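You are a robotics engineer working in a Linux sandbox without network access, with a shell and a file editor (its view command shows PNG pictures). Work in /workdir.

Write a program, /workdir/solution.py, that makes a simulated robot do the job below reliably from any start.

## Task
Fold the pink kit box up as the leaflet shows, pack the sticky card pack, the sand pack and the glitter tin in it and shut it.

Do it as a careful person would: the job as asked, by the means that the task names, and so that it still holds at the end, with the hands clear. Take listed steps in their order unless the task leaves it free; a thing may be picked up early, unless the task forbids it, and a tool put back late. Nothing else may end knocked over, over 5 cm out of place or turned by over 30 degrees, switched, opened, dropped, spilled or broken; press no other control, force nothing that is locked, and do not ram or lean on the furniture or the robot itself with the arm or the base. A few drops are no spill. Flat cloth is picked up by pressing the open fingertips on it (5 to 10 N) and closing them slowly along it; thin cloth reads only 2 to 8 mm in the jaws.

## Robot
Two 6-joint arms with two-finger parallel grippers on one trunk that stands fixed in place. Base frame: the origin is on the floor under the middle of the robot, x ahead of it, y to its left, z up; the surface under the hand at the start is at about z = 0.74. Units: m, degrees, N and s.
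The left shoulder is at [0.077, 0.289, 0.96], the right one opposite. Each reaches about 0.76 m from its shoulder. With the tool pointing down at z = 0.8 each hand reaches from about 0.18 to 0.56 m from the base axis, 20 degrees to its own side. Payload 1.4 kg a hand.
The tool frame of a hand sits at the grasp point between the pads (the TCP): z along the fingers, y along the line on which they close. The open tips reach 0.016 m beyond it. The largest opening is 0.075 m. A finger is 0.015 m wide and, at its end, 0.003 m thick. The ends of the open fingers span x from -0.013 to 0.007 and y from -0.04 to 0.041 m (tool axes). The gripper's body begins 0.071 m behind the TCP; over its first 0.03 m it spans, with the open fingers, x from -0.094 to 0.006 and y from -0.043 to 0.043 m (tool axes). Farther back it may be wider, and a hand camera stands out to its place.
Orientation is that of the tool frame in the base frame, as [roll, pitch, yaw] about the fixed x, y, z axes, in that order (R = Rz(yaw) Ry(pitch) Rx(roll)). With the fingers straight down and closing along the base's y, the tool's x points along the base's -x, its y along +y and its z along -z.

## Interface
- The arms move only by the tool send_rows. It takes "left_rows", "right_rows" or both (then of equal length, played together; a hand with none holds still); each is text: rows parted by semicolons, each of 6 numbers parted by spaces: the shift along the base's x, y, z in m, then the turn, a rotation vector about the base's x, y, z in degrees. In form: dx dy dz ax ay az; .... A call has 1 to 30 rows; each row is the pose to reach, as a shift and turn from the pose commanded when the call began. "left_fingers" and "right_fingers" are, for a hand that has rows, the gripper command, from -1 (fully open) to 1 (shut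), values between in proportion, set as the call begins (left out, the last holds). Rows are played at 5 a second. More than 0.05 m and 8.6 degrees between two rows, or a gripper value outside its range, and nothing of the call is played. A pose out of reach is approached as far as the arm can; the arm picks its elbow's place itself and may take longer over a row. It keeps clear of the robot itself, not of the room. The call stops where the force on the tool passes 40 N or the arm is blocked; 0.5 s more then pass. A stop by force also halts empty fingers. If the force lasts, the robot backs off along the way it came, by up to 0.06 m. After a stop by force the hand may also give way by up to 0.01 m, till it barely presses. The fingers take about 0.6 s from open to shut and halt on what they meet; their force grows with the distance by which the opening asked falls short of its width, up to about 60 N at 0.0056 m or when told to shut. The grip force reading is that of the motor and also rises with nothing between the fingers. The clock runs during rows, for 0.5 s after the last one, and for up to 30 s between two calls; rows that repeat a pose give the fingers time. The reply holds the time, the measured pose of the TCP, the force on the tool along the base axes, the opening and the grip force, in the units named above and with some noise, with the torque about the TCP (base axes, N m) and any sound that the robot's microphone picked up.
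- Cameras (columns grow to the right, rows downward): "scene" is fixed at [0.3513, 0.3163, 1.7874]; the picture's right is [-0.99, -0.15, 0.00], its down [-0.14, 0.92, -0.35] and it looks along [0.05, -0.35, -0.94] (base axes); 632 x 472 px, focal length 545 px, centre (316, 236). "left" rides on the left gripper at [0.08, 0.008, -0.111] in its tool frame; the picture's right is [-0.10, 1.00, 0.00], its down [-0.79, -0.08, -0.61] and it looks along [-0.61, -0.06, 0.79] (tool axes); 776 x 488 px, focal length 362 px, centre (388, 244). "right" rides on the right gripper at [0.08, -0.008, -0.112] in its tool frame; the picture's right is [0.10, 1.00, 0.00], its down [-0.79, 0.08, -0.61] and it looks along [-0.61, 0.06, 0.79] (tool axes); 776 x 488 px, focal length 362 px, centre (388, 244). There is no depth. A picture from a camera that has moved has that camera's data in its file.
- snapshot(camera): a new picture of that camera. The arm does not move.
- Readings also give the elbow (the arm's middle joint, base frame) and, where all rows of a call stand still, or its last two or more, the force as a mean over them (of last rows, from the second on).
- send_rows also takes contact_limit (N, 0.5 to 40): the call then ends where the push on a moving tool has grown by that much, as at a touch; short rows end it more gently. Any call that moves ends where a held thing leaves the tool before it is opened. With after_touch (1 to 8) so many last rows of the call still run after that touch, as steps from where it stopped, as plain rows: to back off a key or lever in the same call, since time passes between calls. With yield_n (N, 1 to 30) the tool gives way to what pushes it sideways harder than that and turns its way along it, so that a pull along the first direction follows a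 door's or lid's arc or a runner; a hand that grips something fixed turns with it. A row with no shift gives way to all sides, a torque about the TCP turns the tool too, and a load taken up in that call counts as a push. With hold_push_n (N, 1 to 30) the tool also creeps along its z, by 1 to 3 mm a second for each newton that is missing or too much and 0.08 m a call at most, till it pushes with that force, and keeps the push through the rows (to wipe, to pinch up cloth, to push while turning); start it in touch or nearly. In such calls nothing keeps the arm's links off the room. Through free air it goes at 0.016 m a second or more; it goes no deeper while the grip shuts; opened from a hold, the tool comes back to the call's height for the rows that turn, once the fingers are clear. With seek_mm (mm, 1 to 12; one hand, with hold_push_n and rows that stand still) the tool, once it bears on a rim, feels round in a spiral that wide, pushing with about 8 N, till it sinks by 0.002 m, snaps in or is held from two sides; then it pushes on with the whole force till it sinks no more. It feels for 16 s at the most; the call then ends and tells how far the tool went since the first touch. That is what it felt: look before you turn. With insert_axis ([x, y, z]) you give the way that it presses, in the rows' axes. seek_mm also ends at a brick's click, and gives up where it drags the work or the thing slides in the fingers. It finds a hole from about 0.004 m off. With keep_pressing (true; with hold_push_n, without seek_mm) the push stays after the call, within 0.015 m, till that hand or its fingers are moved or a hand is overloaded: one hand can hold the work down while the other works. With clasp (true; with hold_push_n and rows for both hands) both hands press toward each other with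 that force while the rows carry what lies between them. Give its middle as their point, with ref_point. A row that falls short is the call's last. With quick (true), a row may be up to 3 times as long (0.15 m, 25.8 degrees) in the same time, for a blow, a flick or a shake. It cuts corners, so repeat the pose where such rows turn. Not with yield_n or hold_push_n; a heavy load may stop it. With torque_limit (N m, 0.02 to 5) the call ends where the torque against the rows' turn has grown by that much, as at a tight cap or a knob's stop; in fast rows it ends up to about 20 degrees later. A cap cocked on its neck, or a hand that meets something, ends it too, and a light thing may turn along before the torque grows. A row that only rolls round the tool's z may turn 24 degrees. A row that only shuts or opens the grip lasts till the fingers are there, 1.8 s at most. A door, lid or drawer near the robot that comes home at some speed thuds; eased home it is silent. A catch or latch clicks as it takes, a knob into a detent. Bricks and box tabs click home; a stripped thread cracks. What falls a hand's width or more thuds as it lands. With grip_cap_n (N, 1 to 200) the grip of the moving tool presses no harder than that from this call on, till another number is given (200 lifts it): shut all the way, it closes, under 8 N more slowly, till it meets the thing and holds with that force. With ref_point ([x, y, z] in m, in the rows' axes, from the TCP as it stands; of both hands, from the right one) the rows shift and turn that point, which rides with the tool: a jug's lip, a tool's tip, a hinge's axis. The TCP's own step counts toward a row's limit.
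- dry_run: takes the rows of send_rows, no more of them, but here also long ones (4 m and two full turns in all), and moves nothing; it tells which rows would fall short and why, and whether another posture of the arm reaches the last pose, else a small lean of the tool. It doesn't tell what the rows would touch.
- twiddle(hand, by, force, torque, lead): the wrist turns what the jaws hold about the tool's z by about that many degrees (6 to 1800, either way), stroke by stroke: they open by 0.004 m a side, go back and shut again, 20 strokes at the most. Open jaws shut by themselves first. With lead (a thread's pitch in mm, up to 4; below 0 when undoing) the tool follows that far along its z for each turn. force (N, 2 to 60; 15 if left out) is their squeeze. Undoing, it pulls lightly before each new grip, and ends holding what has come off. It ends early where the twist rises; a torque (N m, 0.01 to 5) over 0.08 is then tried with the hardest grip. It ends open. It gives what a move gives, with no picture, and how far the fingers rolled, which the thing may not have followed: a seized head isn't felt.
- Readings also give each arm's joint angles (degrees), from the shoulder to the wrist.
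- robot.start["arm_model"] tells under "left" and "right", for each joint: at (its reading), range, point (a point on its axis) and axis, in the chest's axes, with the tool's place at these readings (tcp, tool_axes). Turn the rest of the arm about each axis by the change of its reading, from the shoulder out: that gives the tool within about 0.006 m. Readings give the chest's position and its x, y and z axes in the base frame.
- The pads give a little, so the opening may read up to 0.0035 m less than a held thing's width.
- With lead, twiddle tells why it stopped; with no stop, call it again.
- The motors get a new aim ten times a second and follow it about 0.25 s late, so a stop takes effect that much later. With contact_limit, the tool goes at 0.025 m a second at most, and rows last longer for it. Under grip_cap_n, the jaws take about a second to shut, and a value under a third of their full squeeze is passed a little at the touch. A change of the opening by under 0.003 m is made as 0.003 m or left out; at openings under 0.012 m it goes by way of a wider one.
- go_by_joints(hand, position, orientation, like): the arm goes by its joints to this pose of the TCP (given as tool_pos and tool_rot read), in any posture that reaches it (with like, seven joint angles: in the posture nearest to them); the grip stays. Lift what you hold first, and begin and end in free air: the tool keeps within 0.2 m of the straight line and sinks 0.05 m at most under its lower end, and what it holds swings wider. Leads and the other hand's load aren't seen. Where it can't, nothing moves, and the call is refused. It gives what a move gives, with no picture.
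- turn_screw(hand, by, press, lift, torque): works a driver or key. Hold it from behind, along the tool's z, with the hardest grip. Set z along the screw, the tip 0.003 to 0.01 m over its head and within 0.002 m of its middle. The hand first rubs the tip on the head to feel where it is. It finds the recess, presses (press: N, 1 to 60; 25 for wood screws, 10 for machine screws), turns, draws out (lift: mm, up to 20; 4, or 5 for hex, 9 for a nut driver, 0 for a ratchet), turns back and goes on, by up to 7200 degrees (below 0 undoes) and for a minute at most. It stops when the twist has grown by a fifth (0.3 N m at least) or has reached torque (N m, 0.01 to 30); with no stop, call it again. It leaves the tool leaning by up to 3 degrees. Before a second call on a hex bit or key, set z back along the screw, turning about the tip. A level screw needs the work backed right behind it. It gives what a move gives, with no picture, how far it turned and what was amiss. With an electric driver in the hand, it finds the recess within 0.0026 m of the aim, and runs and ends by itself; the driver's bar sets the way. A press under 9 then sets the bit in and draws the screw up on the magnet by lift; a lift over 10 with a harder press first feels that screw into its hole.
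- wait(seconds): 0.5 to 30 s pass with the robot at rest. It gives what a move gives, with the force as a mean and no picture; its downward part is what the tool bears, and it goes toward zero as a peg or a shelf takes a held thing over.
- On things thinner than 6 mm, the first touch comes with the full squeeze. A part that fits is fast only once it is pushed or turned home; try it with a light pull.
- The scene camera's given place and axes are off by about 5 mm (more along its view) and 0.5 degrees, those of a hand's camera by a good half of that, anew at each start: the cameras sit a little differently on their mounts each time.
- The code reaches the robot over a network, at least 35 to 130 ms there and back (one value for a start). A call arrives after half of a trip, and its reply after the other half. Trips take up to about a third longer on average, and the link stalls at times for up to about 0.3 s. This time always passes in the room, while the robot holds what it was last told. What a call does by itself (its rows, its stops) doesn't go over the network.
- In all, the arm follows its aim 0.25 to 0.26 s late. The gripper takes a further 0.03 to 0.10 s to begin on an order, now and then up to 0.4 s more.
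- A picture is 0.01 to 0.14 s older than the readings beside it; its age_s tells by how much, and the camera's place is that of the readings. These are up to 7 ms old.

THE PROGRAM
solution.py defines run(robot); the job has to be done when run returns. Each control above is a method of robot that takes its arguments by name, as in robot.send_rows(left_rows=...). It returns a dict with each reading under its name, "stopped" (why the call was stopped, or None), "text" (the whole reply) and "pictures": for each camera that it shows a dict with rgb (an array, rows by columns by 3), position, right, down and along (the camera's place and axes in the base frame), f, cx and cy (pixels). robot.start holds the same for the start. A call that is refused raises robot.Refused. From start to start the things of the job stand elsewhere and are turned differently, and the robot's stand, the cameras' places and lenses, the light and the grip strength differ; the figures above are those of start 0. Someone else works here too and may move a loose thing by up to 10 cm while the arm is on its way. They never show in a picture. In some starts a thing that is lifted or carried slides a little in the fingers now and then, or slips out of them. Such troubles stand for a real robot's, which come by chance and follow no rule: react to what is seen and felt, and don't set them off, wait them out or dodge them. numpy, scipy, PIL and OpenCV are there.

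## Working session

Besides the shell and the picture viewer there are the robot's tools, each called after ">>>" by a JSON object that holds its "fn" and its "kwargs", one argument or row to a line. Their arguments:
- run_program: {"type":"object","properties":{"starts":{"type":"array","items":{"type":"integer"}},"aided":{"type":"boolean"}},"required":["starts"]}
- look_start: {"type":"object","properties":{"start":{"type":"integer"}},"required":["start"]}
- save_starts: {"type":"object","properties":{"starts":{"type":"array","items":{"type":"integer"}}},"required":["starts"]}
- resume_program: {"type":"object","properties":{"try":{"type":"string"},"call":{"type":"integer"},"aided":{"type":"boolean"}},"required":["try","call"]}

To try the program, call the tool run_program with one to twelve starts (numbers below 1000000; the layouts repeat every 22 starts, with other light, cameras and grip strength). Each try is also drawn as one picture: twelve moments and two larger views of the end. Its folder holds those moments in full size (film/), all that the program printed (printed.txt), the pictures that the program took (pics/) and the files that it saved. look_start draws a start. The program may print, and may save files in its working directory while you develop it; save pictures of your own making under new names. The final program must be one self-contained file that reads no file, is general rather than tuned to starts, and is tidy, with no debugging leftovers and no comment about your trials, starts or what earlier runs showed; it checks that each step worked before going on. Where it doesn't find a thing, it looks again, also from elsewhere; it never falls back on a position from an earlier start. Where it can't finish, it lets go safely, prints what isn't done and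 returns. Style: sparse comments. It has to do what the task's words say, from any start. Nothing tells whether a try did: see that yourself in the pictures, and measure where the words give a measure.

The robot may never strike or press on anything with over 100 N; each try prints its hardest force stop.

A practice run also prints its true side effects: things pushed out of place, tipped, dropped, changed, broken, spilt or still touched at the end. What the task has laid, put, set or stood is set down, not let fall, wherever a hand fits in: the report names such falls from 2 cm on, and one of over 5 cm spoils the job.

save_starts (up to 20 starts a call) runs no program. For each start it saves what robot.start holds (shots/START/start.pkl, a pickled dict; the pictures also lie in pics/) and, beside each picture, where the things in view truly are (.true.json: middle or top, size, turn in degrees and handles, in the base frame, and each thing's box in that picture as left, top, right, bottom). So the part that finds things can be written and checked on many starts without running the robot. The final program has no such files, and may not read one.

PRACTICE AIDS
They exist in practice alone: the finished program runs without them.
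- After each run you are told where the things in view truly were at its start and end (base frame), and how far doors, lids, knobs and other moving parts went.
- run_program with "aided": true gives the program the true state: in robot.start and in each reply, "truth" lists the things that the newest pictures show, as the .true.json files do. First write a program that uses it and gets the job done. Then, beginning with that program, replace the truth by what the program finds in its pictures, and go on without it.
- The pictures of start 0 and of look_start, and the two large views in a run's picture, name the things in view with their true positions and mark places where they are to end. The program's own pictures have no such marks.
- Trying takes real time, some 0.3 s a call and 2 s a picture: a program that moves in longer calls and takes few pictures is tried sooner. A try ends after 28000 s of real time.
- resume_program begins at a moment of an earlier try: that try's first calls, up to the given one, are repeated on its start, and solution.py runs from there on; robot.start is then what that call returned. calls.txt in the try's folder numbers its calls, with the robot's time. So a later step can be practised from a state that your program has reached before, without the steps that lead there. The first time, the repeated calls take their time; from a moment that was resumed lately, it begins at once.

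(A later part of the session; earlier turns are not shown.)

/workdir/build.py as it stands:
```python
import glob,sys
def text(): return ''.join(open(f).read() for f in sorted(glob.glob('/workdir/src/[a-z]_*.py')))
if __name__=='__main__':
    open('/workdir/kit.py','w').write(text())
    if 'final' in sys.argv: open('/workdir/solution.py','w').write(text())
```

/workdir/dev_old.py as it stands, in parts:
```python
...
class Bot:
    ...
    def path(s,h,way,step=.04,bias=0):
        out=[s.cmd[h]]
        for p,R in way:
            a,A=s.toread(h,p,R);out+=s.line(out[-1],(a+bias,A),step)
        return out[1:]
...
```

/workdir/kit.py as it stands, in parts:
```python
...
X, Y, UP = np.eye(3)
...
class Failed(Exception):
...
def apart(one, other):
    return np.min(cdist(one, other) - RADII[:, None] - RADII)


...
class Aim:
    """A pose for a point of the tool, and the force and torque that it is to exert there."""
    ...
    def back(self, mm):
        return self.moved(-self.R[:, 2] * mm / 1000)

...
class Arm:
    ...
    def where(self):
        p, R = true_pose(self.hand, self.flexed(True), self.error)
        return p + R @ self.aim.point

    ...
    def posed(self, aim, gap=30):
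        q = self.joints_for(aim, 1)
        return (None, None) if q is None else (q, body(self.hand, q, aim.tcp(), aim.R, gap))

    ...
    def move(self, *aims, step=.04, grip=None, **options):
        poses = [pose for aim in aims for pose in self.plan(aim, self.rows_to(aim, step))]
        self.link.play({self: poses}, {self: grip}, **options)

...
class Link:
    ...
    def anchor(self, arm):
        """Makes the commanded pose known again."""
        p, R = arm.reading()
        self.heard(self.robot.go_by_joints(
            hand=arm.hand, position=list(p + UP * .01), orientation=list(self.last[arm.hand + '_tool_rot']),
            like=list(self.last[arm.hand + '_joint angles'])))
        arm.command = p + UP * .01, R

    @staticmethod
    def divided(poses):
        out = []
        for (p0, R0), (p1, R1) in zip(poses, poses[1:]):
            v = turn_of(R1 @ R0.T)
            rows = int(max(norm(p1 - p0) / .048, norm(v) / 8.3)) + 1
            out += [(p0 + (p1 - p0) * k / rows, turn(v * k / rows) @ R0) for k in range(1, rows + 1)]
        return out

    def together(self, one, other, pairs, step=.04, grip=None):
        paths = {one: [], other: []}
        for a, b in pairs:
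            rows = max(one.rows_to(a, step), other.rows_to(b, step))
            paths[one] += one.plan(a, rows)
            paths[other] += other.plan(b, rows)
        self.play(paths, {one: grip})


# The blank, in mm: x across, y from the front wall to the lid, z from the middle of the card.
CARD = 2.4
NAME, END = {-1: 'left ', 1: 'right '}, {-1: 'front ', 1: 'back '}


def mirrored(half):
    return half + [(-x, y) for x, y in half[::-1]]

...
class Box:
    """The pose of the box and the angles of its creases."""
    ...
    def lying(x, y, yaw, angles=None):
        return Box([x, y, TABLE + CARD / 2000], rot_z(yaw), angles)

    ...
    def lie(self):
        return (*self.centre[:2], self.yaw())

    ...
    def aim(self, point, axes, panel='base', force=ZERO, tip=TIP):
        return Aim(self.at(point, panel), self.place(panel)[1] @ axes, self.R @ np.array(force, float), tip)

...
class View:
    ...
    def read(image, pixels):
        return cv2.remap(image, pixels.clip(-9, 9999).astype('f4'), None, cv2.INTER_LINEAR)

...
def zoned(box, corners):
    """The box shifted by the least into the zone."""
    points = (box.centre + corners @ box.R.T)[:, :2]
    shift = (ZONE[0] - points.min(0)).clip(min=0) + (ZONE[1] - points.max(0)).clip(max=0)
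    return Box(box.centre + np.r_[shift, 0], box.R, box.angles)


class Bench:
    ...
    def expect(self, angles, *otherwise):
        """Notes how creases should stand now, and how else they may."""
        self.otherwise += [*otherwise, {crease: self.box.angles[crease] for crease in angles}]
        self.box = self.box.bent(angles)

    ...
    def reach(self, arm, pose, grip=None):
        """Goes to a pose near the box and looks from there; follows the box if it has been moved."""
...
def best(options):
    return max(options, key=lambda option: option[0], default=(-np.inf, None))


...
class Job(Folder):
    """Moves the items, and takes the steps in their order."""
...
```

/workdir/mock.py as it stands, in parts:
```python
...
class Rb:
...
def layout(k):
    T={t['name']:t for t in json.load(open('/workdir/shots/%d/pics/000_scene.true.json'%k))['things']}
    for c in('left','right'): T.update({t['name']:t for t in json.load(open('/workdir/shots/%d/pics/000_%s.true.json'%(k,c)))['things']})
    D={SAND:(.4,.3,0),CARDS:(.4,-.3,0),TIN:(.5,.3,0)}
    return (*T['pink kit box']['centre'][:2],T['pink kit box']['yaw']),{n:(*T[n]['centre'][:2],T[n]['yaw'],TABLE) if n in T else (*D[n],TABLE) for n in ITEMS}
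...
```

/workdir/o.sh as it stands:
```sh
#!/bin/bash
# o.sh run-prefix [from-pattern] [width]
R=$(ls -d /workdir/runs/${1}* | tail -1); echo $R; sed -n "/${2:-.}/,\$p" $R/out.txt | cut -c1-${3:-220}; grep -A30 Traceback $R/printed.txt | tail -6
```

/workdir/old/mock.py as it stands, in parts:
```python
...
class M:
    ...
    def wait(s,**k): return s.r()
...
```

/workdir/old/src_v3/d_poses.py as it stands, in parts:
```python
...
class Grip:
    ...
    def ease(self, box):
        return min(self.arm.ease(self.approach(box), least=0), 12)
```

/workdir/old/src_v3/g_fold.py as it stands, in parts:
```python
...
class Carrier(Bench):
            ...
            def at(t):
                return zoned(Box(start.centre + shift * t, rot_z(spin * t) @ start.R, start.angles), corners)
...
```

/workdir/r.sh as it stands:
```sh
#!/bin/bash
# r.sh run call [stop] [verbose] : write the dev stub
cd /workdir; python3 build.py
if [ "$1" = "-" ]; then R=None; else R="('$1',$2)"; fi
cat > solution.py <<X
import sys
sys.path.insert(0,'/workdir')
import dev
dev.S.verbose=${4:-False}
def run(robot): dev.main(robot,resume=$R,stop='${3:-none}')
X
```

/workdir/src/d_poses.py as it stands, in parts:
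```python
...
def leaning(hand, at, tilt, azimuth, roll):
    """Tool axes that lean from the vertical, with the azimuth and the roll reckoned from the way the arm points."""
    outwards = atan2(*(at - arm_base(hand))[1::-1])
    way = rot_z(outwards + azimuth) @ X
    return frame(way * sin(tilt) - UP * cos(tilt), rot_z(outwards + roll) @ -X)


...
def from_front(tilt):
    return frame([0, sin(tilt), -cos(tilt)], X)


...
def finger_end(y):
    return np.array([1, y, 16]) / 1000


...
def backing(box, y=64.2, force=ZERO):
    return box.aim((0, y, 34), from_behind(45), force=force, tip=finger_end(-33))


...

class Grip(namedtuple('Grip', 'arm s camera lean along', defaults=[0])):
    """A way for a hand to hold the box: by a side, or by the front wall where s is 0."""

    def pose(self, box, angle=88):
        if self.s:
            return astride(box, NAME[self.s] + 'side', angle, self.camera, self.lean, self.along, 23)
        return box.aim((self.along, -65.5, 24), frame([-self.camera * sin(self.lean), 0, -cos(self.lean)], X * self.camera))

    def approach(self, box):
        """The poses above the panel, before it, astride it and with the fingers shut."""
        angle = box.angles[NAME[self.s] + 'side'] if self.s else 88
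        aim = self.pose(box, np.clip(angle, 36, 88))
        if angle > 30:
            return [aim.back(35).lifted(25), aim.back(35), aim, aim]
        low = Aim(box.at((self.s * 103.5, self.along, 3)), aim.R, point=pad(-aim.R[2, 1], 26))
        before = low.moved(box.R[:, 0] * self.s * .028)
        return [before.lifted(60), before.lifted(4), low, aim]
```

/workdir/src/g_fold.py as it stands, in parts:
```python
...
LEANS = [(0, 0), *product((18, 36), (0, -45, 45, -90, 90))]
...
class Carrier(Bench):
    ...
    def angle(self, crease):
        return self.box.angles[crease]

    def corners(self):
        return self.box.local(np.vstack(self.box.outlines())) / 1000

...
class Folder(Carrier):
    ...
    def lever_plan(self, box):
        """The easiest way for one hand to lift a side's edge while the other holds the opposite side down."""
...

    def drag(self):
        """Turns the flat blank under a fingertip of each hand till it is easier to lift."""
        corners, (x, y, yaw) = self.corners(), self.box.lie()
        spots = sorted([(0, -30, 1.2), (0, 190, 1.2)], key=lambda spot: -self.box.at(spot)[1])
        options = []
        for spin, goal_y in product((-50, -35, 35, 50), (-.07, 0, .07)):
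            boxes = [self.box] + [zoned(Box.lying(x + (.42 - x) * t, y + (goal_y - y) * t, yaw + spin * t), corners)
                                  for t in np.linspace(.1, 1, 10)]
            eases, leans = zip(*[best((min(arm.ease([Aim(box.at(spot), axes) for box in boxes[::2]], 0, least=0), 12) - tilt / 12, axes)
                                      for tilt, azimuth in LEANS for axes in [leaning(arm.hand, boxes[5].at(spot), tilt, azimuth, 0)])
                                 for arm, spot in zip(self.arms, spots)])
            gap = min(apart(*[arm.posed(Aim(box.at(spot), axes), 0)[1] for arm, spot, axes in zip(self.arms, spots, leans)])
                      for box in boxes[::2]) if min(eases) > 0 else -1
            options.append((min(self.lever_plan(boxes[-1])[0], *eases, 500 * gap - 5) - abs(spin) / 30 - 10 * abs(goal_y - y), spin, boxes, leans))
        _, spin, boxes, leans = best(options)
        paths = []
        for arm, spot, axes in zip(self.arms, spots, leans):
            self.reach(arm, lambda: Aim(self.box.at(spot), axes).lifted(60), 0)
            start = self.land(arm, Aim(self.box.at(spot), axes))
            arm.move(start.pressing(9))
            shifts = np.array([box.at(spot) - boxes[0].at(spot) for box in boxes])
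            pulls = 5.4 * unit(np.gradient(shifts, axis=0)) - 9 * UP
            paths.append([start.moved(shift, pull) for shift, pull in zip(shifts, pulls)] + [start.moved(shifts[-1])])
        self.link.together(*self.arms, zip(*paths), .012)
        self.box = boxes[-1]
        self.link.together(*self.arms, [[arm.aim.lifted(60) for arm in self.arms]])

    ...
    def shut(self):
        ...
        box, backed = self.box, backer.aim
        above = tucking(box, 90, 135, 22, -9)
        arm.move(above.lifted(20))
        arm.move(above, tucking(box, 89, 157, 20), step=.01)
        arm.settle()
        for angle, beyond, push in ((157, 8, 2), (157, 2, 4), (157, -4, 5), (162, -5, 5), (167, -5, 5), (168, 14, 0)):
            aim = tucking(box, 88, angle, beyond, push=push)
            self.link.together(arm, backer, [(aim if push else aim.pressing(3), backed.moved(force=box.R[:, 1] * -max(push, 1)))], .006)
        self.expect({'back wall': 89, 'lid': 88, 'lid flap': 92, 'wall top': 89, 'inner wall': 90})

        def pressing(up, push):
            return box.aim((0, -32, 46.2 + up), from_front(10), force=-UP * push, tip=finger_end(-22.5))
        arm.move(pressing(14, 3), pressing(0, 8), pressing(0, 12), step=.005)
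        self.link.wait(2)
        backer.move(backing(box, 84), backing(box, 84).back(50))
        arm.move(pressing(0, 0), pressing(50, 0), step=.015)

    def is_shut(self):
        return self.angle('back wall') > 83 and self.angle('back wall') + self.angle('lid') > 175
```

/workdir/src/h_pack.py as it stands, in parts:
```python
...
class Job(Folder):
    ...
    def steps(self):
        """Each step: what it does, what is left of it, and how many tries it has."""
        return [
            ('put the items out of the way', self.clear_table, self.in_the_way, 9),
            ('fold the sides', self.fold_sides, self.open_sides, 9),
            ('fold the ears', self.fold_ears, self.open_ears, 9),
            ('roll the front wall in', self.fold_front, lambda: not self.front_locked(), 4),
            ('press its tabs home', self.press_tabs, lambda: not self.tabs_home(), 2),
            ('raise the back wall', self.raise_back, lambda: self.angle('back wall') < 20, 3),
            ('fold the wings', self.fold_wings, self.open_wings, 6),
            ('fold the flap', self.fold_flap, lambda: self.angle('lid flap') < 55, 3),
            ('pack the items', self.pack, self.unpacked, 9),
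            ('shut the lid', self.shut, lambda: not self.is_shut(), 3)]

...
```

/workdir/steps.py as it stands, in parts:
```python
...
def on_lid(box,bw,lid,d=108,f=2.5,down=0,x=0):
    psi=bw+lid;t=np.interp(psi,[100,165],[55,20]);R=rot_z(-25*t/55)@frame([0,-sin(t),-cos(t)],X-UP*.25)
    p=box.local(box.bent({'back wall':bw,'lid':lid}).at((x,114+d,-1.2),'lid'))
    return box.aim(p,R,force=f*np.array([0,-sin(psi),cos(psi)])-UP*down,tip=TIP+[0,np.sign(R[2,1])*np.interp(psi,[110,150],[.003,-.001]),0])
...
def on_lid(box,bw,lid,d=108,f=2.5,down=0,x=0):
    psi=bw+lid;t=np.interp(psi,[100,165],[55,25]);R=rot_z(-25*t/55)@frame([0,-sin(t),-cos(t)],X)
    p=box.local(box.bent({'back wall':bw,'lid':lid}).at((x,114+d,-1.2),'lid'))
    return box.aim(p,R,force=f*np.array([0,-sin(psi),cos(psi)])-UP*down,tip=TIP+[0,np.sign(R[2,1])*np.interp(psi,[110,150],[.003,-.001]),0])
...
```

>>> {"fn": "resume_program", "kwargs": {
  "try": "067_start2",
  "call": 601,
  "aided": true
}}

```text
start 2: the program ran to its end; ended at 920 s after 36 calls; force stops 0; side effects: none; picture: runs/070_start2/film.png
truly, at the start (base frame, m): pink kit box middle [0.457, 0.055, 0.741], turned -57.0 degrees; sticky card pack middle [0.555, -0.267, 0.748], turned -3.0 degrees; pink kit box inside top [0.458, 0.056, 0.743], turned -57.0 degrees; sand pack middle [0.287, 0.194, 0.749], turned 179.0 degrees; glitter tin middle [0.408, 0.306, 0.749], turned -127.0 degrees; pink kit box inner wall middle [0.336, -0.022, 0.741], turned to 0.0 degrees (shut 90.0, open 0.0); pink kit box wall top middle [0.358, -0.008, 0.741], turned to -0.0 degrees (shut 90.0, open 0.0); pink kit box right front ear middle [0.431, -0.079, 0.741], turned to -0.0 degrees (shut 90.0, open 0.0);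 pink kit box front wall middle [0.38, 0.006, 0.741], turned to -0.0 degrees (shut 90.0, open 0.0); pink kit box left front ear middle [0.324, 0.088, 0.741], turned to -0.0 degrees (shut 90.0, open 0.0); pink kit box left side middle [0.403, 0.139, 0.741], turned to -0.0 degrees (shut 90.0, open 0.0); pink kit box right side middle [0.511, -0.028, 0.741], turned to -0.0 degrees (shut 90.0, open 0.0); pink kit box left back ear middle [0.48, 0.188, 0.741], turned to 0.0 degrees (shut 90.0, open 0.0); pink kit box back wall middle [0.534, 0.105, 0.741], turned to -0.0 degrees (shut 90.0, open 0.0); pink kit box right back ear middle [0.587, 0.021, 0.741], turned to 0.0 degrees (shut 90.0, open 0.0); pink kit box left lid wing middle [0.561, 0.228, 0.741], turned to 0.0 degrees (shut 90.0, open 0.0)
truly, at the end (base frame, m): pink kit box middle [0.419, -0.013, 0.741], turned -179.0 degrees; pink kit box right back ear middle [0.369, -0.08, 0.764], turned to 89.3 degrees (shut 90.0, open 0.0); pink kit box back wall middle [0.42, -0.084, 0.764], turned to 86.7 degrees (shut 90.0, open 0.0); pink kit box wall top middle [0.418, 0.053, 0.787], turned to 88.1 degrees (shut 90.0, open 0.0); pink kit box front wall middle [0.418, 0.056, 0.764], turned to 89.4 degrees (shut 90.0, open 0.0); pink kit box lid flap middle [0.418, 0.044, 0.78], turned to 89.6 degrees (shut 90.0, open 0.0); pink kit box inner wall middle [0.418, 0.049, 0.765], turned to 91.4 degrees (shut 90.0, open 0.0); pink kit box right lid wing middle [0.346, -0.018, 0.776], turned to 87.6 degrees (shut 90.0, open 0.0); pink kit box lid middle [0.419, -0.021, 0.792], turned to 88.2 degrees (shut 90.0, open 0.0); pink kit box right side middle [0.342, -0.015, 0.764], turned to 89.1 degrees (shut 90.0, open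 0.0); pink kit box left side middle [0.496, -0.012, 0.764], turned to 89.1 degrees (shut 90.0, open 0.0)
truly, parts that move: pink kit box inner wall turns from 90 (shut) to 0 (open) degrees: 0 at the start, 0 to 97.6 on the way, 91.4 at the end; pink kit box wall top turns from 90 (shut) to 0 (open) degrees: -0 at the start, -0 to 88.3 on the way, 88.1 at the end; pink kit box right front ear turns from 90 (shut) to 0 (open) degrees: -0 at the start, -0 to -0 on the way, -0 at the end; pink kit box front wall turns from 90 (shut) to 0 (open) degrees: -0 at the start, -0 to 89.9 on the way, 89.4 at the end; pink kit box left front ear turns from 90 (shut) to 0 (open) degrees: -0 at the start, -0 to 89.7 on the way, 89.6 at the end; pink kit box left side turns from 90 (shut) to 0 (open) degrees: -0 at the start, -0 to 89.1 on the way, 89.1 at the end; pink kit box right side turns from 90 (shut) to 0 (open) degrees: -0 at the start, -0 to 89.1 on the way, 89.1 at the end; pink kit box left back ear turns from 90 (shut) to 0 (open) degrees: 0 at the start, 0 to 90.1 on the way, 89.3 at the end
```

```bash
cd /workdir && ./o.sh 070
```

```text
/workdir/runs/070_start2
#602 
=== #602 shut  t=867 real=1 [418 -18 -180]
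#604 look l 0.92 moved[2 1] 0.2 err[0 3] 0  
#605 land:1248>shut L e[6 -3 0] F[-2 3 -1] g9.9
#608 land:1250>shut L e[1 2 4] F[0 2 -4] g9.9
#609 shut:1732 L e[1 3 0] F[0 2 -19] g10.4
#611 look r 0.90 moved[1 1] 0.7 err[2 2] 1  
#612 shut:1739 R e[3 -3 3] F[-1 0 0] g0.0 bw=68 l=4
#613 shut:1740 R e[-5 0 -2] F[3 -1 -2] g65.5 bw=91 l=42
#614 shut:1741 R e[-3 1 -2] F[1 -2 -2] g65.8 l=52
#615 shut:1743 L e[-1 -1 -2] F[0 -1 1] g9.9
#616 shut:1745 L e[-1 3 -1] F[0 -2 2] g41.8
#617 look l 0.96 moved[-1 0] -0.8 err[0 4] 0  
#618 shut:1749 L e[1 0 1] F[-1 -1 1] g41.8
#619 shut:1750 L e[1 2 0] F[0 0 0] g41.8 l=64
#622 shut:1754 L e[3 -2 -2] F[-1 1 3] g41.8 R e[0 0 -2] F[0 0 4] g65.5 l=67 lf=76
#623 shut:1754 L e[3 -1 -2] F[-1 3 -2] g42.0 R e[0 0 -2] F[0 -1 4] g65.8 lf=95
#624 shut:1754 L e[3 0 -1] F[-1 3 -2] g42.0 R e[1 0 -2] F[0 -2 4] g65.8 lf=114
#625 shut:1754 L e[3 -1 -3] F[-1 3 4] g42.0 R e[1 0 -2] F[0 -2 4] g65.8 l=74
#626 shut:1754 L e[3 -1 -3] F[-1 3 2] g42.0 R e[1 0 -2] F[0 -2 4] g65.8 l=79
#627 shut:1754 L e[1 1 -2] F[0 -1 1] g41.8 R e[-1 0 -1] F[0 0 0] g65.5 BOX=[419 -13 741 -179 0] scp=[444 1 751 2 0] sp=[383 -23 752 91 0] gt=[447 -51 752 -126 0] lf=97
#628 shut:1759 L e[2 1 5] F[-1 0 -15] g41.5 iw=94 wt=85 bw=87 l=87 lf=91
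#629 shut:1760 iw=92 wt=88
#630 shut:1761 R e[-4 1 -1] F[1 0 1] g65.5
#631 shut:1762 L e[-1 -1 -3] F[1 -1 5] g41.8
#633 anchor:434>rest
#637 look slr 0.99 moved[-1 -10] 1.0 err[-3 1] 0  
LEFT []
END t=920 real=76 calls=637 iw=91 wt=88 rfe=90 fw=89 lfe=90 rs=89 ls=89 rbe=89 bw=87 lbe=89 l=88 llw=88 lf=90 rlw=88
```

View /workdir/runs/070_start2/film.png

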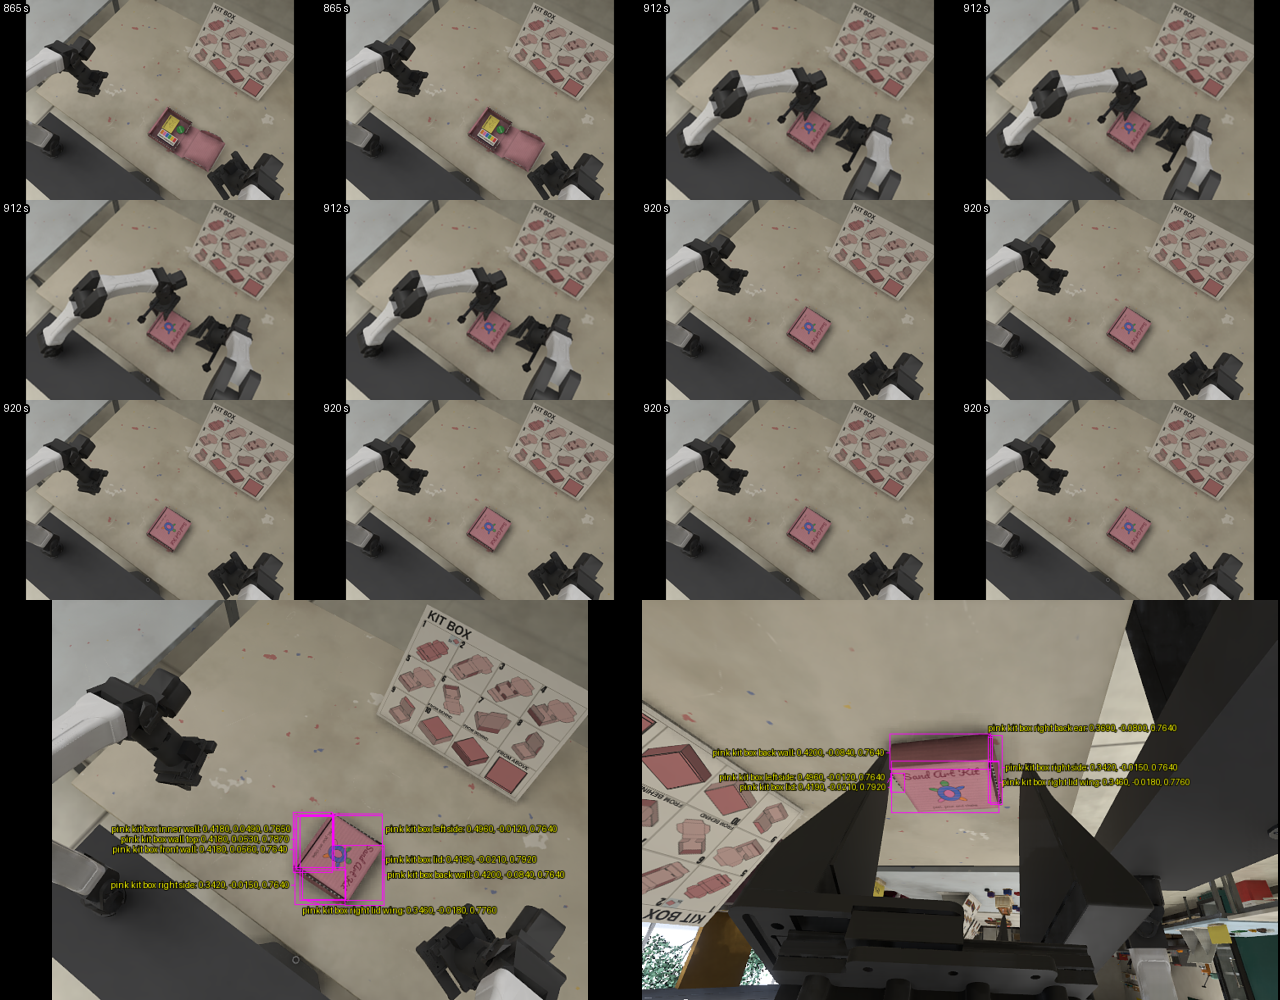

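```bash
cd /workdir && python3 - <<'E'
p='src/g_fold.py';s=open(p).read()
old=s[s.index("        self.expect({'back wall': 89, 'lid': 88"):]
new='''        self.box = Box(box.at((0, -7, 0)), box.R, box.angles)
        self.expect({'back wall': 89, 'lid': 90, 'lid flap': 91, 'wall top': 89, 'inner wall': 90})
        arm.move(on_lid(self.box, 14, 21).pressing(3), step=.005)
        self.press_home(21)
        backer.move(backing(box, 84), backing(box, 84).back(50))
        arm.move(on_lid(self.box, 50, 21), step=.015)

    def press_home(self, finger):
        """The left hand presses the lid till it lies level with the walls."""
        arm, level = self.left, on_lid(self.box, 0, finger)
        for push in range(4, 32, 3):
            arm.move(*[level.pressing(push)] * 2, step=.005)
            if arm.where()[2] < level.p[2] + .0005:
                break
        self.link.wait(2)

    def press_lid(self):
        self.reach(self.left, lambda: on_lid(self.box, 55), 0)
        self.left.move(on_lid(self.box, 20))
        self.press_home(0)
        self.expect({'back wall': 89, 'lid': 91})
        self.left.move(on_lid(self.box, 50), step=.015)

    def lid_gap(self):
        """By how many degrees the lid stands open."""
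        return 180 - self.angle('back wall') - self.angle('lid')

    def tucked(self):
        return self.angle('back wall') > 80 and self.lid_gap() < 11
'''
s=s.replace(old,new);open(p,'w').write(s)
p='src/d_poses.py';s=open(p).read()
s=s.replace('''class Grip(''','''def on_lid(box, up, finger=0):
    return box.aim((0, -38, 46.2 + up), from_front(10), tip=finger_end(-finger * 1.07))


class Grip(''');open(p,'w').write(s)
p='src/h_pack.py';s=open(p).read()
s=s.replace("""            ('shut the lid', self.shut, lambda: not self.is_shut(), 3)]""","""            ('shut the lid', self.shut, lambda: not self.tucked(), 3),
            ('press the lid home', self.press_lid, lambda: self.lid_gap() > 2.5, 2)]""");open(p,'w').write(s)
E
cat mock.py; cat tmp/m2.py; ./r.sh 067 601 none True
```

```text
import sys,pickle,time,traceback,json
sys.path.insert(0,'/workdir')
from kit import *
import kit
np.set_printoptions(precision=2,suppress=True,linewidth=250)
class Rb:
    Refused=KeyError
    def __init__(s,k): s.start=pickle.load(open('/workdir/shots/%d/start.pkl'%(k%22),'rb'))
calls=[0,0]
def play(self,paths,grips=None,holding=False,**o):
    for a,p in paths.items():
        a.command=p[-1]
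        if (grips or {}).get(a) is not None: a.g=grips[a]
    calls[0]+=1;calls[1]+=max(map(len,paths.values()))
Link.play=play;Link.wait=lambda s,t:None
Arm.joints=lambda s:getattr(s,'wanted',None) if hasattr(s,'wanted') else np.delete(s.link.last[s.hand+'_joint angles'],2)
Arm.force=lambda s:ZERO;Arm.gap=lambda s:getattr(s,'g',75)
Bench.look=lambda s,*a,**k:None;Bench.pinch=lambda s,*a:None
def land(s,arm,aim): arm.move(aim);return aim
Bench.land=land;Sight.view=lambda s,arm=None:type('V',(),{'arm':arm})
def spot(s,name,v,c,r): s.items[name]=s.real[name];return True
Job.spot=spot
def transfer(s,name,goals,f=Job.transfer): f(s,name,goals);s.real[name]=s.items[name]
Job.transfer=transfer
def lever(s,g,*a,f=Job.lever): s.notes.append('lever(%s %d %d %d)'%(g.arm.hand[0],g.s,g.camera,g.lean));x=s.box;w=g.arm.where;g.arm.where=lambda:g.arm.aim.p+x.R[:,0]*g.s*.008*(norm(g.arm.aim.force)<1);f(s,g,*a);del g.arm.where
Job.lever=lever
def carry(s,g,goals,f=Job.carry): f(s,g,goals);s.notes.append('%s%d(%.0f %.0f %.0f)%d'%(g.arm.hand[0],g.s,*s.box.centre[:2]*100,s.box.yaw(),len(goals)-1))
Job.carry=carry
def drag(s,f=Job.drag): f(s);s.notes.append('DRAG(%.0f %.0f %.0f)'%(*s.box.centre[:2]*100,s.box.yaw()))
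Job.drag=drag
def attempt(s,step):
    t=time.time()
    try: step();s.inspect()
    except Failed as e:
        s.notes.append('\n  FAIL %s %s'%(e,'>'.join('%s:%d'%(f.name,f.lineno) for f in traceback.extract_tb(e.__traceback__)[1:] if f.filename.endswith('kit.py'))));s.let_go();s.fails+=1
        if s.fails>2: raise
    if time.time()-t>8: s.notes.append('%s %.0fs'%(step.__name__,time.time()-t))
Job.attempt=attempt
def layout(k):
    T={t['name']:t for t in json.load(open('/workdir/shots/%d/pics/000_scene.true.json'%k))['things']}
    for c in('left','right'): T.update({t['name']:t for t in json.load(open('/workdir/shots/%d/pics/000_%s.true.json'%(k,c)))['things']})
    D={SAND:(.4,.3,0),CARDS:(.4,-.3,0),TIN:(.5,.3,0)}
    return (*T['pink kit box']['centre'][:2],T['pink kit box']['yaw']),{n:(*T[n]['centre'][:2],T[n]['yaw'],TABLE) if n in T else (*D[n],TABLE) for n in ITEMS}
def trial(k,box=None,upto=None):
    j=Job(Rb(k));b,j.real=layout(k%22);j.box=Box.lying(*(box or b));j.notes=[];j.fails=0;t=time.time();calls[:]=0,0
    if upto: st=j.steps();j.steps=lambda:st[upto[0]:upto[1]]
    try:
        for a in j.arms: j.go(a,j.aside(a))
        left=j.work()
    except Failed: left='gave up'
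    print(k,np.array(box or b),left,calls,'%.0fs'%(time.time()-t),*j.notes,flush=True)
if __name__=='__main__':
    for k in eval(sys.argv[1]): trial(k,upto=eval(sys.argv[2]) if len(sys.argv)>2 else None)
import sys;sys.path.insert(0,'/workdir')
from mock import *
for k in (0,7,13,17): trial(k,upto=(1,2))
for b in ((.42,0,0),(.35,.1,5),(.5,.1,180),(.35,-.1,170),(.4,.05,-165),(.33,-.15,10)): trial(1,b,(1,2))
```

>>> {"fn": "resume_program", "kwargs": {
  "try": "067_start2",
  "call": 601,
  "aided": true
}}

```text
start 2: the program ran to its end; ended at 921 s after 36 calls; force stops 0; side effects: none; picture: runs/071_start2/film.png
truly, at the start (base frame, m): pink kit box middle [0.457, 0.055, 0.741], turned -57.0 degrees; sticky card pack middle [0.555, -0.267, 0.748], turned -3.0 degrees; pink kit box inside top [0.458, 0.056, 0.743], turned -57.0 degrees; sand pack middle [0.287, 0.194, 0.749], turned 179.0 degrees; glitter tin middle [0.408, 0.306, 0.749], turned -127.0 degrees; pink kit box inner wall middle [0.336, -0.022, 0.741], turned to 0.0 degrees (shut 90.0, open 0.0); pink kit box wall top middle [0.358, -0.008, 0.741], turned to -0.0 degrees (shut 90.0, open 0.0); pink kit box right front ear middle [0.431, -0.079, 0.741], turned to -0.0 degrees (shut 90.0, open 0.0); pink kit box front wall middle [0.38, 0.006, 0.741], turned to -0.0 degrees (shut 90.0, open 0.0); pink kit box left front ear middle [0.324, 0.088, 0.741], turned to -0.0 degrees (shut 90.0, open 0.0); pink kit box left side middle [0.403, 0.139, 0.741], turned to -0.0 degrees (shut 90.0, open 0.0); pink kit box right side middle [0.511, -0.028, 0.741], turned to -0.0 degrees (shut 90.0, open 0.0); pink kit box left back ear middle [0.48, 0.188, 0.741], turned to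 0.0 degrees (shut 90.0, open 0.0); pink kit box back wall middle [0.534, 0.105, 0.741], turned to -0.0 degrees (shut 90.0, open 0.0); pink kit box right back ear middle [0.587, 0.021, 0.741], turned to 0.0 degrees (shut 90.0, open 0.0); pink kit box left lid wing middle [0.561, 0.228, 0.741], turned to 0.0 degrees (shut 90.0, open 0.0)
truly, at the end (base frame, m): pink kit box inside top [0.419, -0.013, 0.743], turned -179.0 degrees; pink kit box back wall middle [0.421, -0.08, 0.764], turned to 90.5 degrees (shut 90.0, open 0.0); pink kit box wall top middle [0.418, 0.054, 0.787], turned to 81.6 degrees (shut 90.0, open 0.0); pink kit box front wall middle [0.418, 0.058, 0.764], turned to 89.4 degrees (shut 90.0, open 0.0); pink kit box inner wall middle [0.418, 0.051, 0.765], turned to 97.4 degrees (shut 90.0, open 0.0); pink kit box right lid wing middle [0.347, -0.015, 0.768], turned to 87.6 degrees (shut 90.0, open 0.0); pink kit box lid middle [0.419, -0.016, 0.785], turned to 91.0 degrees (shut 90.0, open 0.0); pink kit box right side middle [0.343, -0.013, 0.764], turned to 89.2 degrees (shut 90.0, open 0.0); pink kit box left side middle [0.496, -0.01, 0.764], turned to 89.2 degrees (shut 90.0, open 0.0)
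truly, parts that move: pink kit box inner wall turns from 90 (shut) to 0 (open) degrees: 0 at the start, 0 to 97.6 on the way, 97.4 at the end; pink kit box wall top turns from 90 (shut) to 0 (open) degrees: -0 at the start, -0 to 81.6 on the way, 81.6 at the end; pink kit box right front ear turns from 90 (shut) to 0 (open) degrees: -0 at the start, -0 to -0 on the way, -0 at the end; pink kit box front wall turns from 90 (shut) to 0 (open) degrees: -0 at the start, -0 to 90.6 on the way, 89.4 at the end; pink kit box left front ear turns from 90 (shut) to 0 (open) degrees: -0 at the start, -0 to 90.6 on the way, 89.6 at the end; pink kit box left side turns from 90 (shut) to 0 (open) degrees: -0 at the start, -0 to 89.2 on the way, 89.2 at the end; pink kit box right side turns from 90 (shut) to 0 (open) degrees: -0 at the start, -0 to 89.2 on the way, 89.2 at the end; pink kit box left back ear turns from 90 (shut) to 0 (open) degrees: 0 at the start, 0 to 90.1 on the way, 89.9 at the end
```

```bash
cd /workdir && ./o.sh 071 '#619'
```

```text
/workdir/runs/071_start2
#619 shut:1754 L e[2 2 0] F[0 0 -2] g41.8 l=65
#622 shut:1758 L e[-1 1 -2] F[0 1 1] g41.8 R e[0 1 -2] F[0 -1 2] g65.5 lf=83
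#623 shut:1758 L e[0 0 -2] F[0 3 -1] g42.0 R e[0 0 -2] F[0 -2 4] g65.8 l=67 lf=96
#624 shut:1758 L e[0 1 -1] F[-1 3 -1] g42.0 R e[0 0 -2] F[0 -3 4] g65.8 lf=114
#625 shut:1758 L e[1 0 -2] F[-1 3 0] g42.0 R e[0 0 -2] F[0 -3 3] g65.8 l=74
#626 shut:1758 L e[1 0 -2] F[0 4 1] g42.0 R e[0 0 -2] F[0 -3 3] g65.8 l=79
#627 shut:1758 L e[0 3 -2] F[0 -1 -1] g41.8 R e[-1 0 -1] F[0 0 1] g65.5 BOX=[419 -12 741 -179 0] scp=[444 2 751 2 0] sp=[383 -22 752 91 0] gt=[447 -51 752 -126 0] lf=97
#628 shut:1761 L e[0 2 -3] F[0 -2 3] g41.8 l=83
#629 press_home:1770>shut L e[1 -1 -3] F[0 -2 2] g41.8 l=91 lf=90
#630 press_home:1773>shut
#631 shut:1763 R e[-7 0 -3] F[2 0 1] g65.5
#632 shut:1764 L e[-1 -2 -2] F[0 0 2] g41.8
#637 look slr 0.98 moved[-2 -4] 1.1 err[-4 0] 0 wt+7 iw-7  
LEFT []
END t=920 real=83 calls=637 iw=97 wt=82 rfe=90 fw=89 lfe=90 rs=89 ls=89 rbe=90 bw=90 lbe=90 l=91 llw=88 lf=89 rlw=88
```

```bash
cd /workdir && python3 - <<'E'
p='src/d_poses.py';s=open(p).read()
s=s.replace('''    return box.aim((0, -38, 46.2 + up), from_front(10), tip=finger_end(-finger * 1.07))''','''    return box.aim((0, -40, 46.2 + up), from_front(0), tip=finger_end(-finger))''');open(p,'w').write(s)
p='src/g_fold.py';s=open(p).read()
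s=s.replace("on_lid(self.box, 14, 21)","on_lid(self.box, 14, 22)").replace("self.press_home(21)","self.press_home(22)").replace("on_lid(self.box, 50, 21)","on_lid(self.box, 50, 22)")
open(p,'w').write(s)
E
python3 build.py; cat > tmp/m3.py <<'E'
import sys;sys.path.insert(0,'/workdir')
from mock import *
j=Job(Rb(0));b,j.real=layout(0);j.box=Box.lying(*b);j.notes=[]
print(j.lever_plan(j.box)[0]);print(np.array(zoned(j.box,j.corners()).lie()))
for spot in [(0,-30,1.2),(0,190,1.2),(0,120,1.2),(0,-130,1.2),(90,0,1.2),(-90,0,1.2)]:
    at=j.box.at(spot);print(spot,at,[round(max(a.ease([Aim(at,leaning(a.hand,at,t,az,0))],0) for t,az in LEANS),1) for a in j.arms])
E
python3 tmp/m3.py
```

```text
-2.1534857222093535
[  0.44  -0.08 -17.  ]
(0, -30, 1.2) [ 0.5  -0.11  0.74] [np.float64(32.3), np.float64(50.0)]
(0, 190, 1.2) [0.57 0.1  0.74] [np.float64(39.5), np.float64(1.8)]
(0, 120, 1.2) [0.55 0.03 0.74] [np.float64(33.7), np.float64(32.3)]
(0, -130, 1.2) [ 0.47 -0.21  0.74] [-99, np.float64(49.3)]
(90, 0, 1.2) [ 0.6  -0.11  0.74] [-99, np.float64(32.3)]
(-90, 0, 1.2) [ 0.42 -0.06  0.74] [np.float64(39.0), np.float64(36.1)]
```

```bash
cd /workdir && cat > tmp/m3.py <<'E'
import sys;sys.path.insert(0,'/workdir')
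from mock import *
j=Job(Rb(0));b,j.real=layout(0);j.box=Box.lying(*b);j.notes=[];self=j
corners, (x, y, yaw) = self.corners(), self.box.lie()
spots = sorted([(0, -30, 1.2), (0, 190, 1.2)], key=lambda spot: -self.box.at(spot)[1])
for spin, goal_y in product((-50, -35, 35, 50), (-.07, 0, .07)):
    boxes = [self.box] + [zoned(Box.lying(x + (.42 - x) * t, y + (goal_y - y) * t, yaw + spin * t), corners) for t in np.linspace(.1, 1, 10)]
    eases, leans = zip(*[best((min(arm.ease([Aim(box.at(spot), axes) for box in boxes[::2]], 0, least=0), 12) - tilt / 12, axes)
                              for tilt, azimuth in LEANS for axes in [leaning(arm.hand, boxes[5].at(spot), tilt, azimuth, 0)])
                         for arm, spot in zip(self.arms, spots)])
    gap = min(apart(*[arm.posed(Aim(box.at(spot), axes), 0)[1] for arm, spot, axes in zip(self.arms, spots, leans)])
              for box in boxes[::2]) if min(eases) > 0 else -1
    print(spin,goal_y,np.array(boxes[-1].lie()),np.array(eases),gap,self.lever_plan(boxes[-1])[0])
E
python3 tmp/m3.py; python3 tmp/m2.py
```

```text
-50 -0.07 [  0.33  -0.07 -67.  ] [10.5  10.04] 0.03942609142659753 13.657229007759653
-50 0 [  0.33   0.   -67.  ] [10.5  10.91] 0.03188346246576461 13.797724080089235
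-50 0.07 [  0.33   0.07 -67.  ] [10.5  11.71] 0.025199697476979244 13.992646847517316
-35 -0.07 [  0.36  -0.07 -52.  ] [10.5  11.12] 0.06371262690496932 11.879162142952827
-35 0 [  0.36   0.   -52.  ] [10.5 11.9] 0.0640721208997657 10.188369684907212
-35 0.07 [  0.36   0.07 -52.  ] [10.5 12. ] 0.0549711421701668 11.710832042536865
35 -0.07 [ 0.42 -0.07 18.  ] [ 9.  10.5] 0.1489590913219779 -2.907433275461896
35 0 [ 0.42  0.   18.  ] [10.5  10.79] 0.07373394970483296 -2.897985983048817
35 0.07 [ 0.42  0.01 18.  ] [10.5 10.5] 0.09161706882471723 -2.8860081945126117
50 -0.07 [ 0.42 -0.07 33.  ] [ 4.9 10.5] 0.14641801023304477 5.033898643813735
50 0 [ 0.42  0.   33.  ] [ 1.44 10.77] 0.13198018389240077 5.188752182555227
50 0.07 [ 0.42  0.03 33.  ] [-1.18 10.5 ] -1 5.073934486387353
0 [  0.51  -0.08 -17.  ] gave up [24, 134] 5s 
  FAIL a pose is out of the right hand's reach fold_sides:1592>drag:1539>reach:1244>go:1211>way:1178>solve:310 
  FAIL a pose is out of the right hand's reach fold_sides:1592>drag:1539>reach:1244>go:1211>way:1178>solve:310 
  FAIL a pose is out of the right hand's reach fold_sides:1592>drag:1539>reach:1244>go:1211>way:1178>solve:310
7 [  0.51  -0.12 -10.  ] [] [50, 399] 4s DRAG(34 -7 -60) lever(r 1 -1 0) r1(34 -9 -60)1 r1(34 -5 -120)4 l-1(42 -2 180)4 l-1(42 -2 180)0
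13 [ 0.4  -0.12 29.  ] [] [52, 365] 13s DRAG(42 -7 64) lever(r -1 1 0) r-1(43 -13 120)4 r-1(43 -13 105)1 fold_sides 12s r1(42 -13 120)1 r1(42 -2 180)5
17 [  0.48  -0.17 -11.  ] [] [50, 411] 4s DRAG(34 -7 -61) lever(r 1 -1 0) r1(34 -9 -60)1 r1(34 -5 -120)4 l-1(42 -2 180)4 l-1(42 -2 180)0
1 [0.42 0.   0.  ] [] [50, 412] 7s DRAG(36 7 -50) lever(r 1 -1 12) r1(34 -1 -60)2 r1(37 -9 -135)5 l-1(42 -2 180)3 l-1(42 -2 180)0
1 [0.35 0.1  5.  ] [] [58, 457] 11s DRAG(42 0 40) lever(r -1 1 -12) r-1(43 -1 60)1 fold_sides 10s l1(43 -1 60)0 l1(43 -1 90)2 r-1(42 -2 180)6 r-1(42 -2 180)0
1 [  0.5   0.1 180. ] [] [60, 474] 17s DRAG(36 7 -130) lever(l -1 -1 12) l-1(33 3 -90)3 fold_sides 16s r1(33 -9 -75)3 r1(37 -9 -135)4 l-1(42 -2 180)3 l-1(42 -2 180)0
1 [  0.35  -0.1  170.  ] [] [60, 454] 19s DRAG(39 -7 -140) lever(l -1 -1 25) l-1(40 -5 -180)3 l-1(40 -5 -180)0 fold_sides 17s r-1(43 -13 105)5 r1(42 -13 120)1 r1(42 -2 180)5
1 [   0.4     0.05 -165.  ] [] [60, 478] 18s DRAG(36 -7 -130) lever(l -1 -1 12) l-1(33 3 -90)4 fold_sides 17s r1(33 -9 -75)3 r1(37 -9 -135)4 l-1(42 -2 180)3 l-1(42 -2 180)0
1 [ 0.33 -0.15 10.  ] [] [58, 452] 12s DRAG(42 -7 45) lever(r -1 1 -12) r-1(42 -5 60)1 fold_sides 11s l1(42 -5 60)0 l1(43 -1 90)2 r-1(42 -2 180)6 r-1(42 -2 180)0
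```

```bash
cd /workdir && python3 - <<'E'
p='src/g_fold.py';s=open(p).read()
old=s[s.index("    def drag(self):"):s.index("        paths = []\n        for arm, spot, axes")]
new='''    @staticmethod
    def dragging(arm, points):
        """The easiest axes for a fingertip that goes along these points, and their ease."""
        path = [points[0] + UP * .06, *points, points[-1] + UP * .06]
        leans = [(tilt, leaning(arm.hand, points[len(points) // 2], tilt, azimuth, 0)) for tilt, azimuth in LEANS]
        return best((min(arm.ease([Aim(at, axes) for at in path], 0, least=0), 12) - tilt / 12, axes) for tilt, axes in leans)

    def drag(self):
        """Turns the flat blank under a fingertip of each hand till it is easier to lift."""
        corners, (x, y, yaw) = self.corners(), self.box.lie()
        spots = sorted([(0, -30, 1.2), (0, 170, 1.2)], key=lambda spot: -self.box.at(spot)[1])
        options = []
        for spin, goal_y in product((-50, -35, 35, 50), (-.07, 0, .07)):
            boxes = [self.box] + [zoned(Box.lying(x + (.42 - x) * t, y + (goal_y - y) * t, yaw + spin * t), corners)
                                  for t in np.linspace(.1, 1, 10)]
            eases, leans = zip(*[self.dragging(arm, [box.at(spot) for box in boxes[::2]]) for arm, spot in zip(self.arms, spots)])
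            if min(eases) > 0:
                gap = min(apart(*[arm.posed(Aim(box.at(spot), axes), 0)[1] for arm, spot, axes in zip(self.arms, spots, leans)])
                          for box in boxes[::2])
                ease = min(self.lever_plan(boxes[-1])[0], *eases, 500 * gap - 5)
                options.append((ease - abs(spin) / 30 - 10 * abs(goal_y - y), (boxes, leans)))
        if not options:
            raise Failed('the hands can\\'t turn the blank')
        boxes, leans = best(options)[1]
'''
s=s.replace(old,new);open(p,'w').write(s)
E
python3 build.py; python3 - <<'E'
import re
p='/workdir/mock.py';s=open(p).read()
s=s.replace("Bench.look=lambda","Job.tabs_home=lambda s:s.angle('inner wall')>60\nBench.look=lambda");open(p,'w').write(s)
E
python3 tmp/m2.py; python3 mock.py '[0,5]'; ./r.sh - 0
```

```text
0 [  0.51  -0.08 -17.  ] [] [48, 402] 7s DRAG(36 -7 -52) lever(r 1 -1 12) r1(36 -7 -52)0 r1(37 -9 -135)6 l-1(42 -2 180)3 l-1(42 -2 180)0
7 [  0.51  -0.12 -10.  ] [] [58, 433] 8s DRAG(37 -7 -45) lever(r 1 -1 25) r1(34 -5 -60)1 r1(34 -5 -60)0 r1(37 -5 -135)5 l-1(42 -2 180)3 l-1(42 -2 180)0
13 [ 0.4  -0.12 29.  ] [] [52, 382] 13s DRAG(42 7 64) lever(r -1 1 0) r-1(42 -9 120)4 r-1(43 -13 105)1 fold_sides 12s r1(42 -13 120)1 r1(42 -2 180)5
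17 [  0.48  -0.17 -11.  ] [] [48, 408] 8s DRAG(37 0 -46) lever(r 1 -1 12) r1(37 0 -46)0 r1(37 -9 -135)6 l-1(42 -2 180)3 l-1(42 -2 180)0
1 [0.42 0.   0.  ] [] [50, 411] 8s DRAG(36 7 -50) lever(r 1 -1 12) r1(34 -1 -60)2 r1(37 -9 -135)5 l-1(42 -2 180)3 l-1(42 -2 180)0
1 [0.35 0.1  5.  ] [] [58, 458] 12s DRAG(42 7 55) lever(r -1 1 -12) r-1(42 7 60)1 fold_sides 11s l1(43 3 75)1 l1(43 3 75)0 r-1(42 -2 180)7 r-1(42 -2 180)0
1 [  0.5   0.1 180. ] [] [60, 473] 18s DRAG(36 7 -130) lever(l -1 -1 12) l-1(33 3 -90)3 fold_sides 17s r1(33 -9 -75)3 r1(37 -9 -135)4 l-1(42 -2 180)3 l-1(42 -2 180)0
1 [  0.35  -0.1  170.  ] [] [60, 464] 10s DRAG(42 0 135) lever(l 1 1 -12) l1(43 7 105)2 fold_sides 9s l1(43 11 90)1 l1(43 11 120)2 r-1(42 -2 180)4 r-1(42 -2 180)0
1 [   0.4     0.05 -165.  ] [] [60, 478] 17s DRAG(36 -7 -130) lever(l -1 -1 12) l-1(33 3 -90)4 fold_sides 16s r1(33 -9 -75)3 r1(37 -9 -135)4 l-1(42 -2 180)3 l-1(42 -2 180)0
1 [ 0.33 -0.15 10.  ] [] [58, 453] 12s DRAG(42 0 45) lever(r -1 1 -12) r-1(43 -1 60)1 fold_sides 11s l1(43 -1 60)0 l1(43 -1 90)2 r-1(42 -2 180)6 r-1(42 -2 180)0
0 [  0.51  -0.08 -17.  ] [] [311, 1961] 25s DRAG(36 -7 -52) lever(r 1 -1 12) r1(36 -7 -52)0 r1(37 -9 -135)6 l-1(42 -2 180)3 l-1(42 -2 180)0 l0(42 -2 180)0 l0(48 -1 148)3 l0(49 6 172)3 l0(42 -2 180)3
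5 [  0.47   0.08 131.  ] [] [303, 1905] 20s lever(l 1 1 0) l1(42 9 60)6 l1(43 7 120)4 r-1(42 -2 180)4 r-1(42 -2 180)0 l0(42 -2 180)0 l0(48 -1 148)3 l0(49 6 172)3 l0(42 -2 180)3
```

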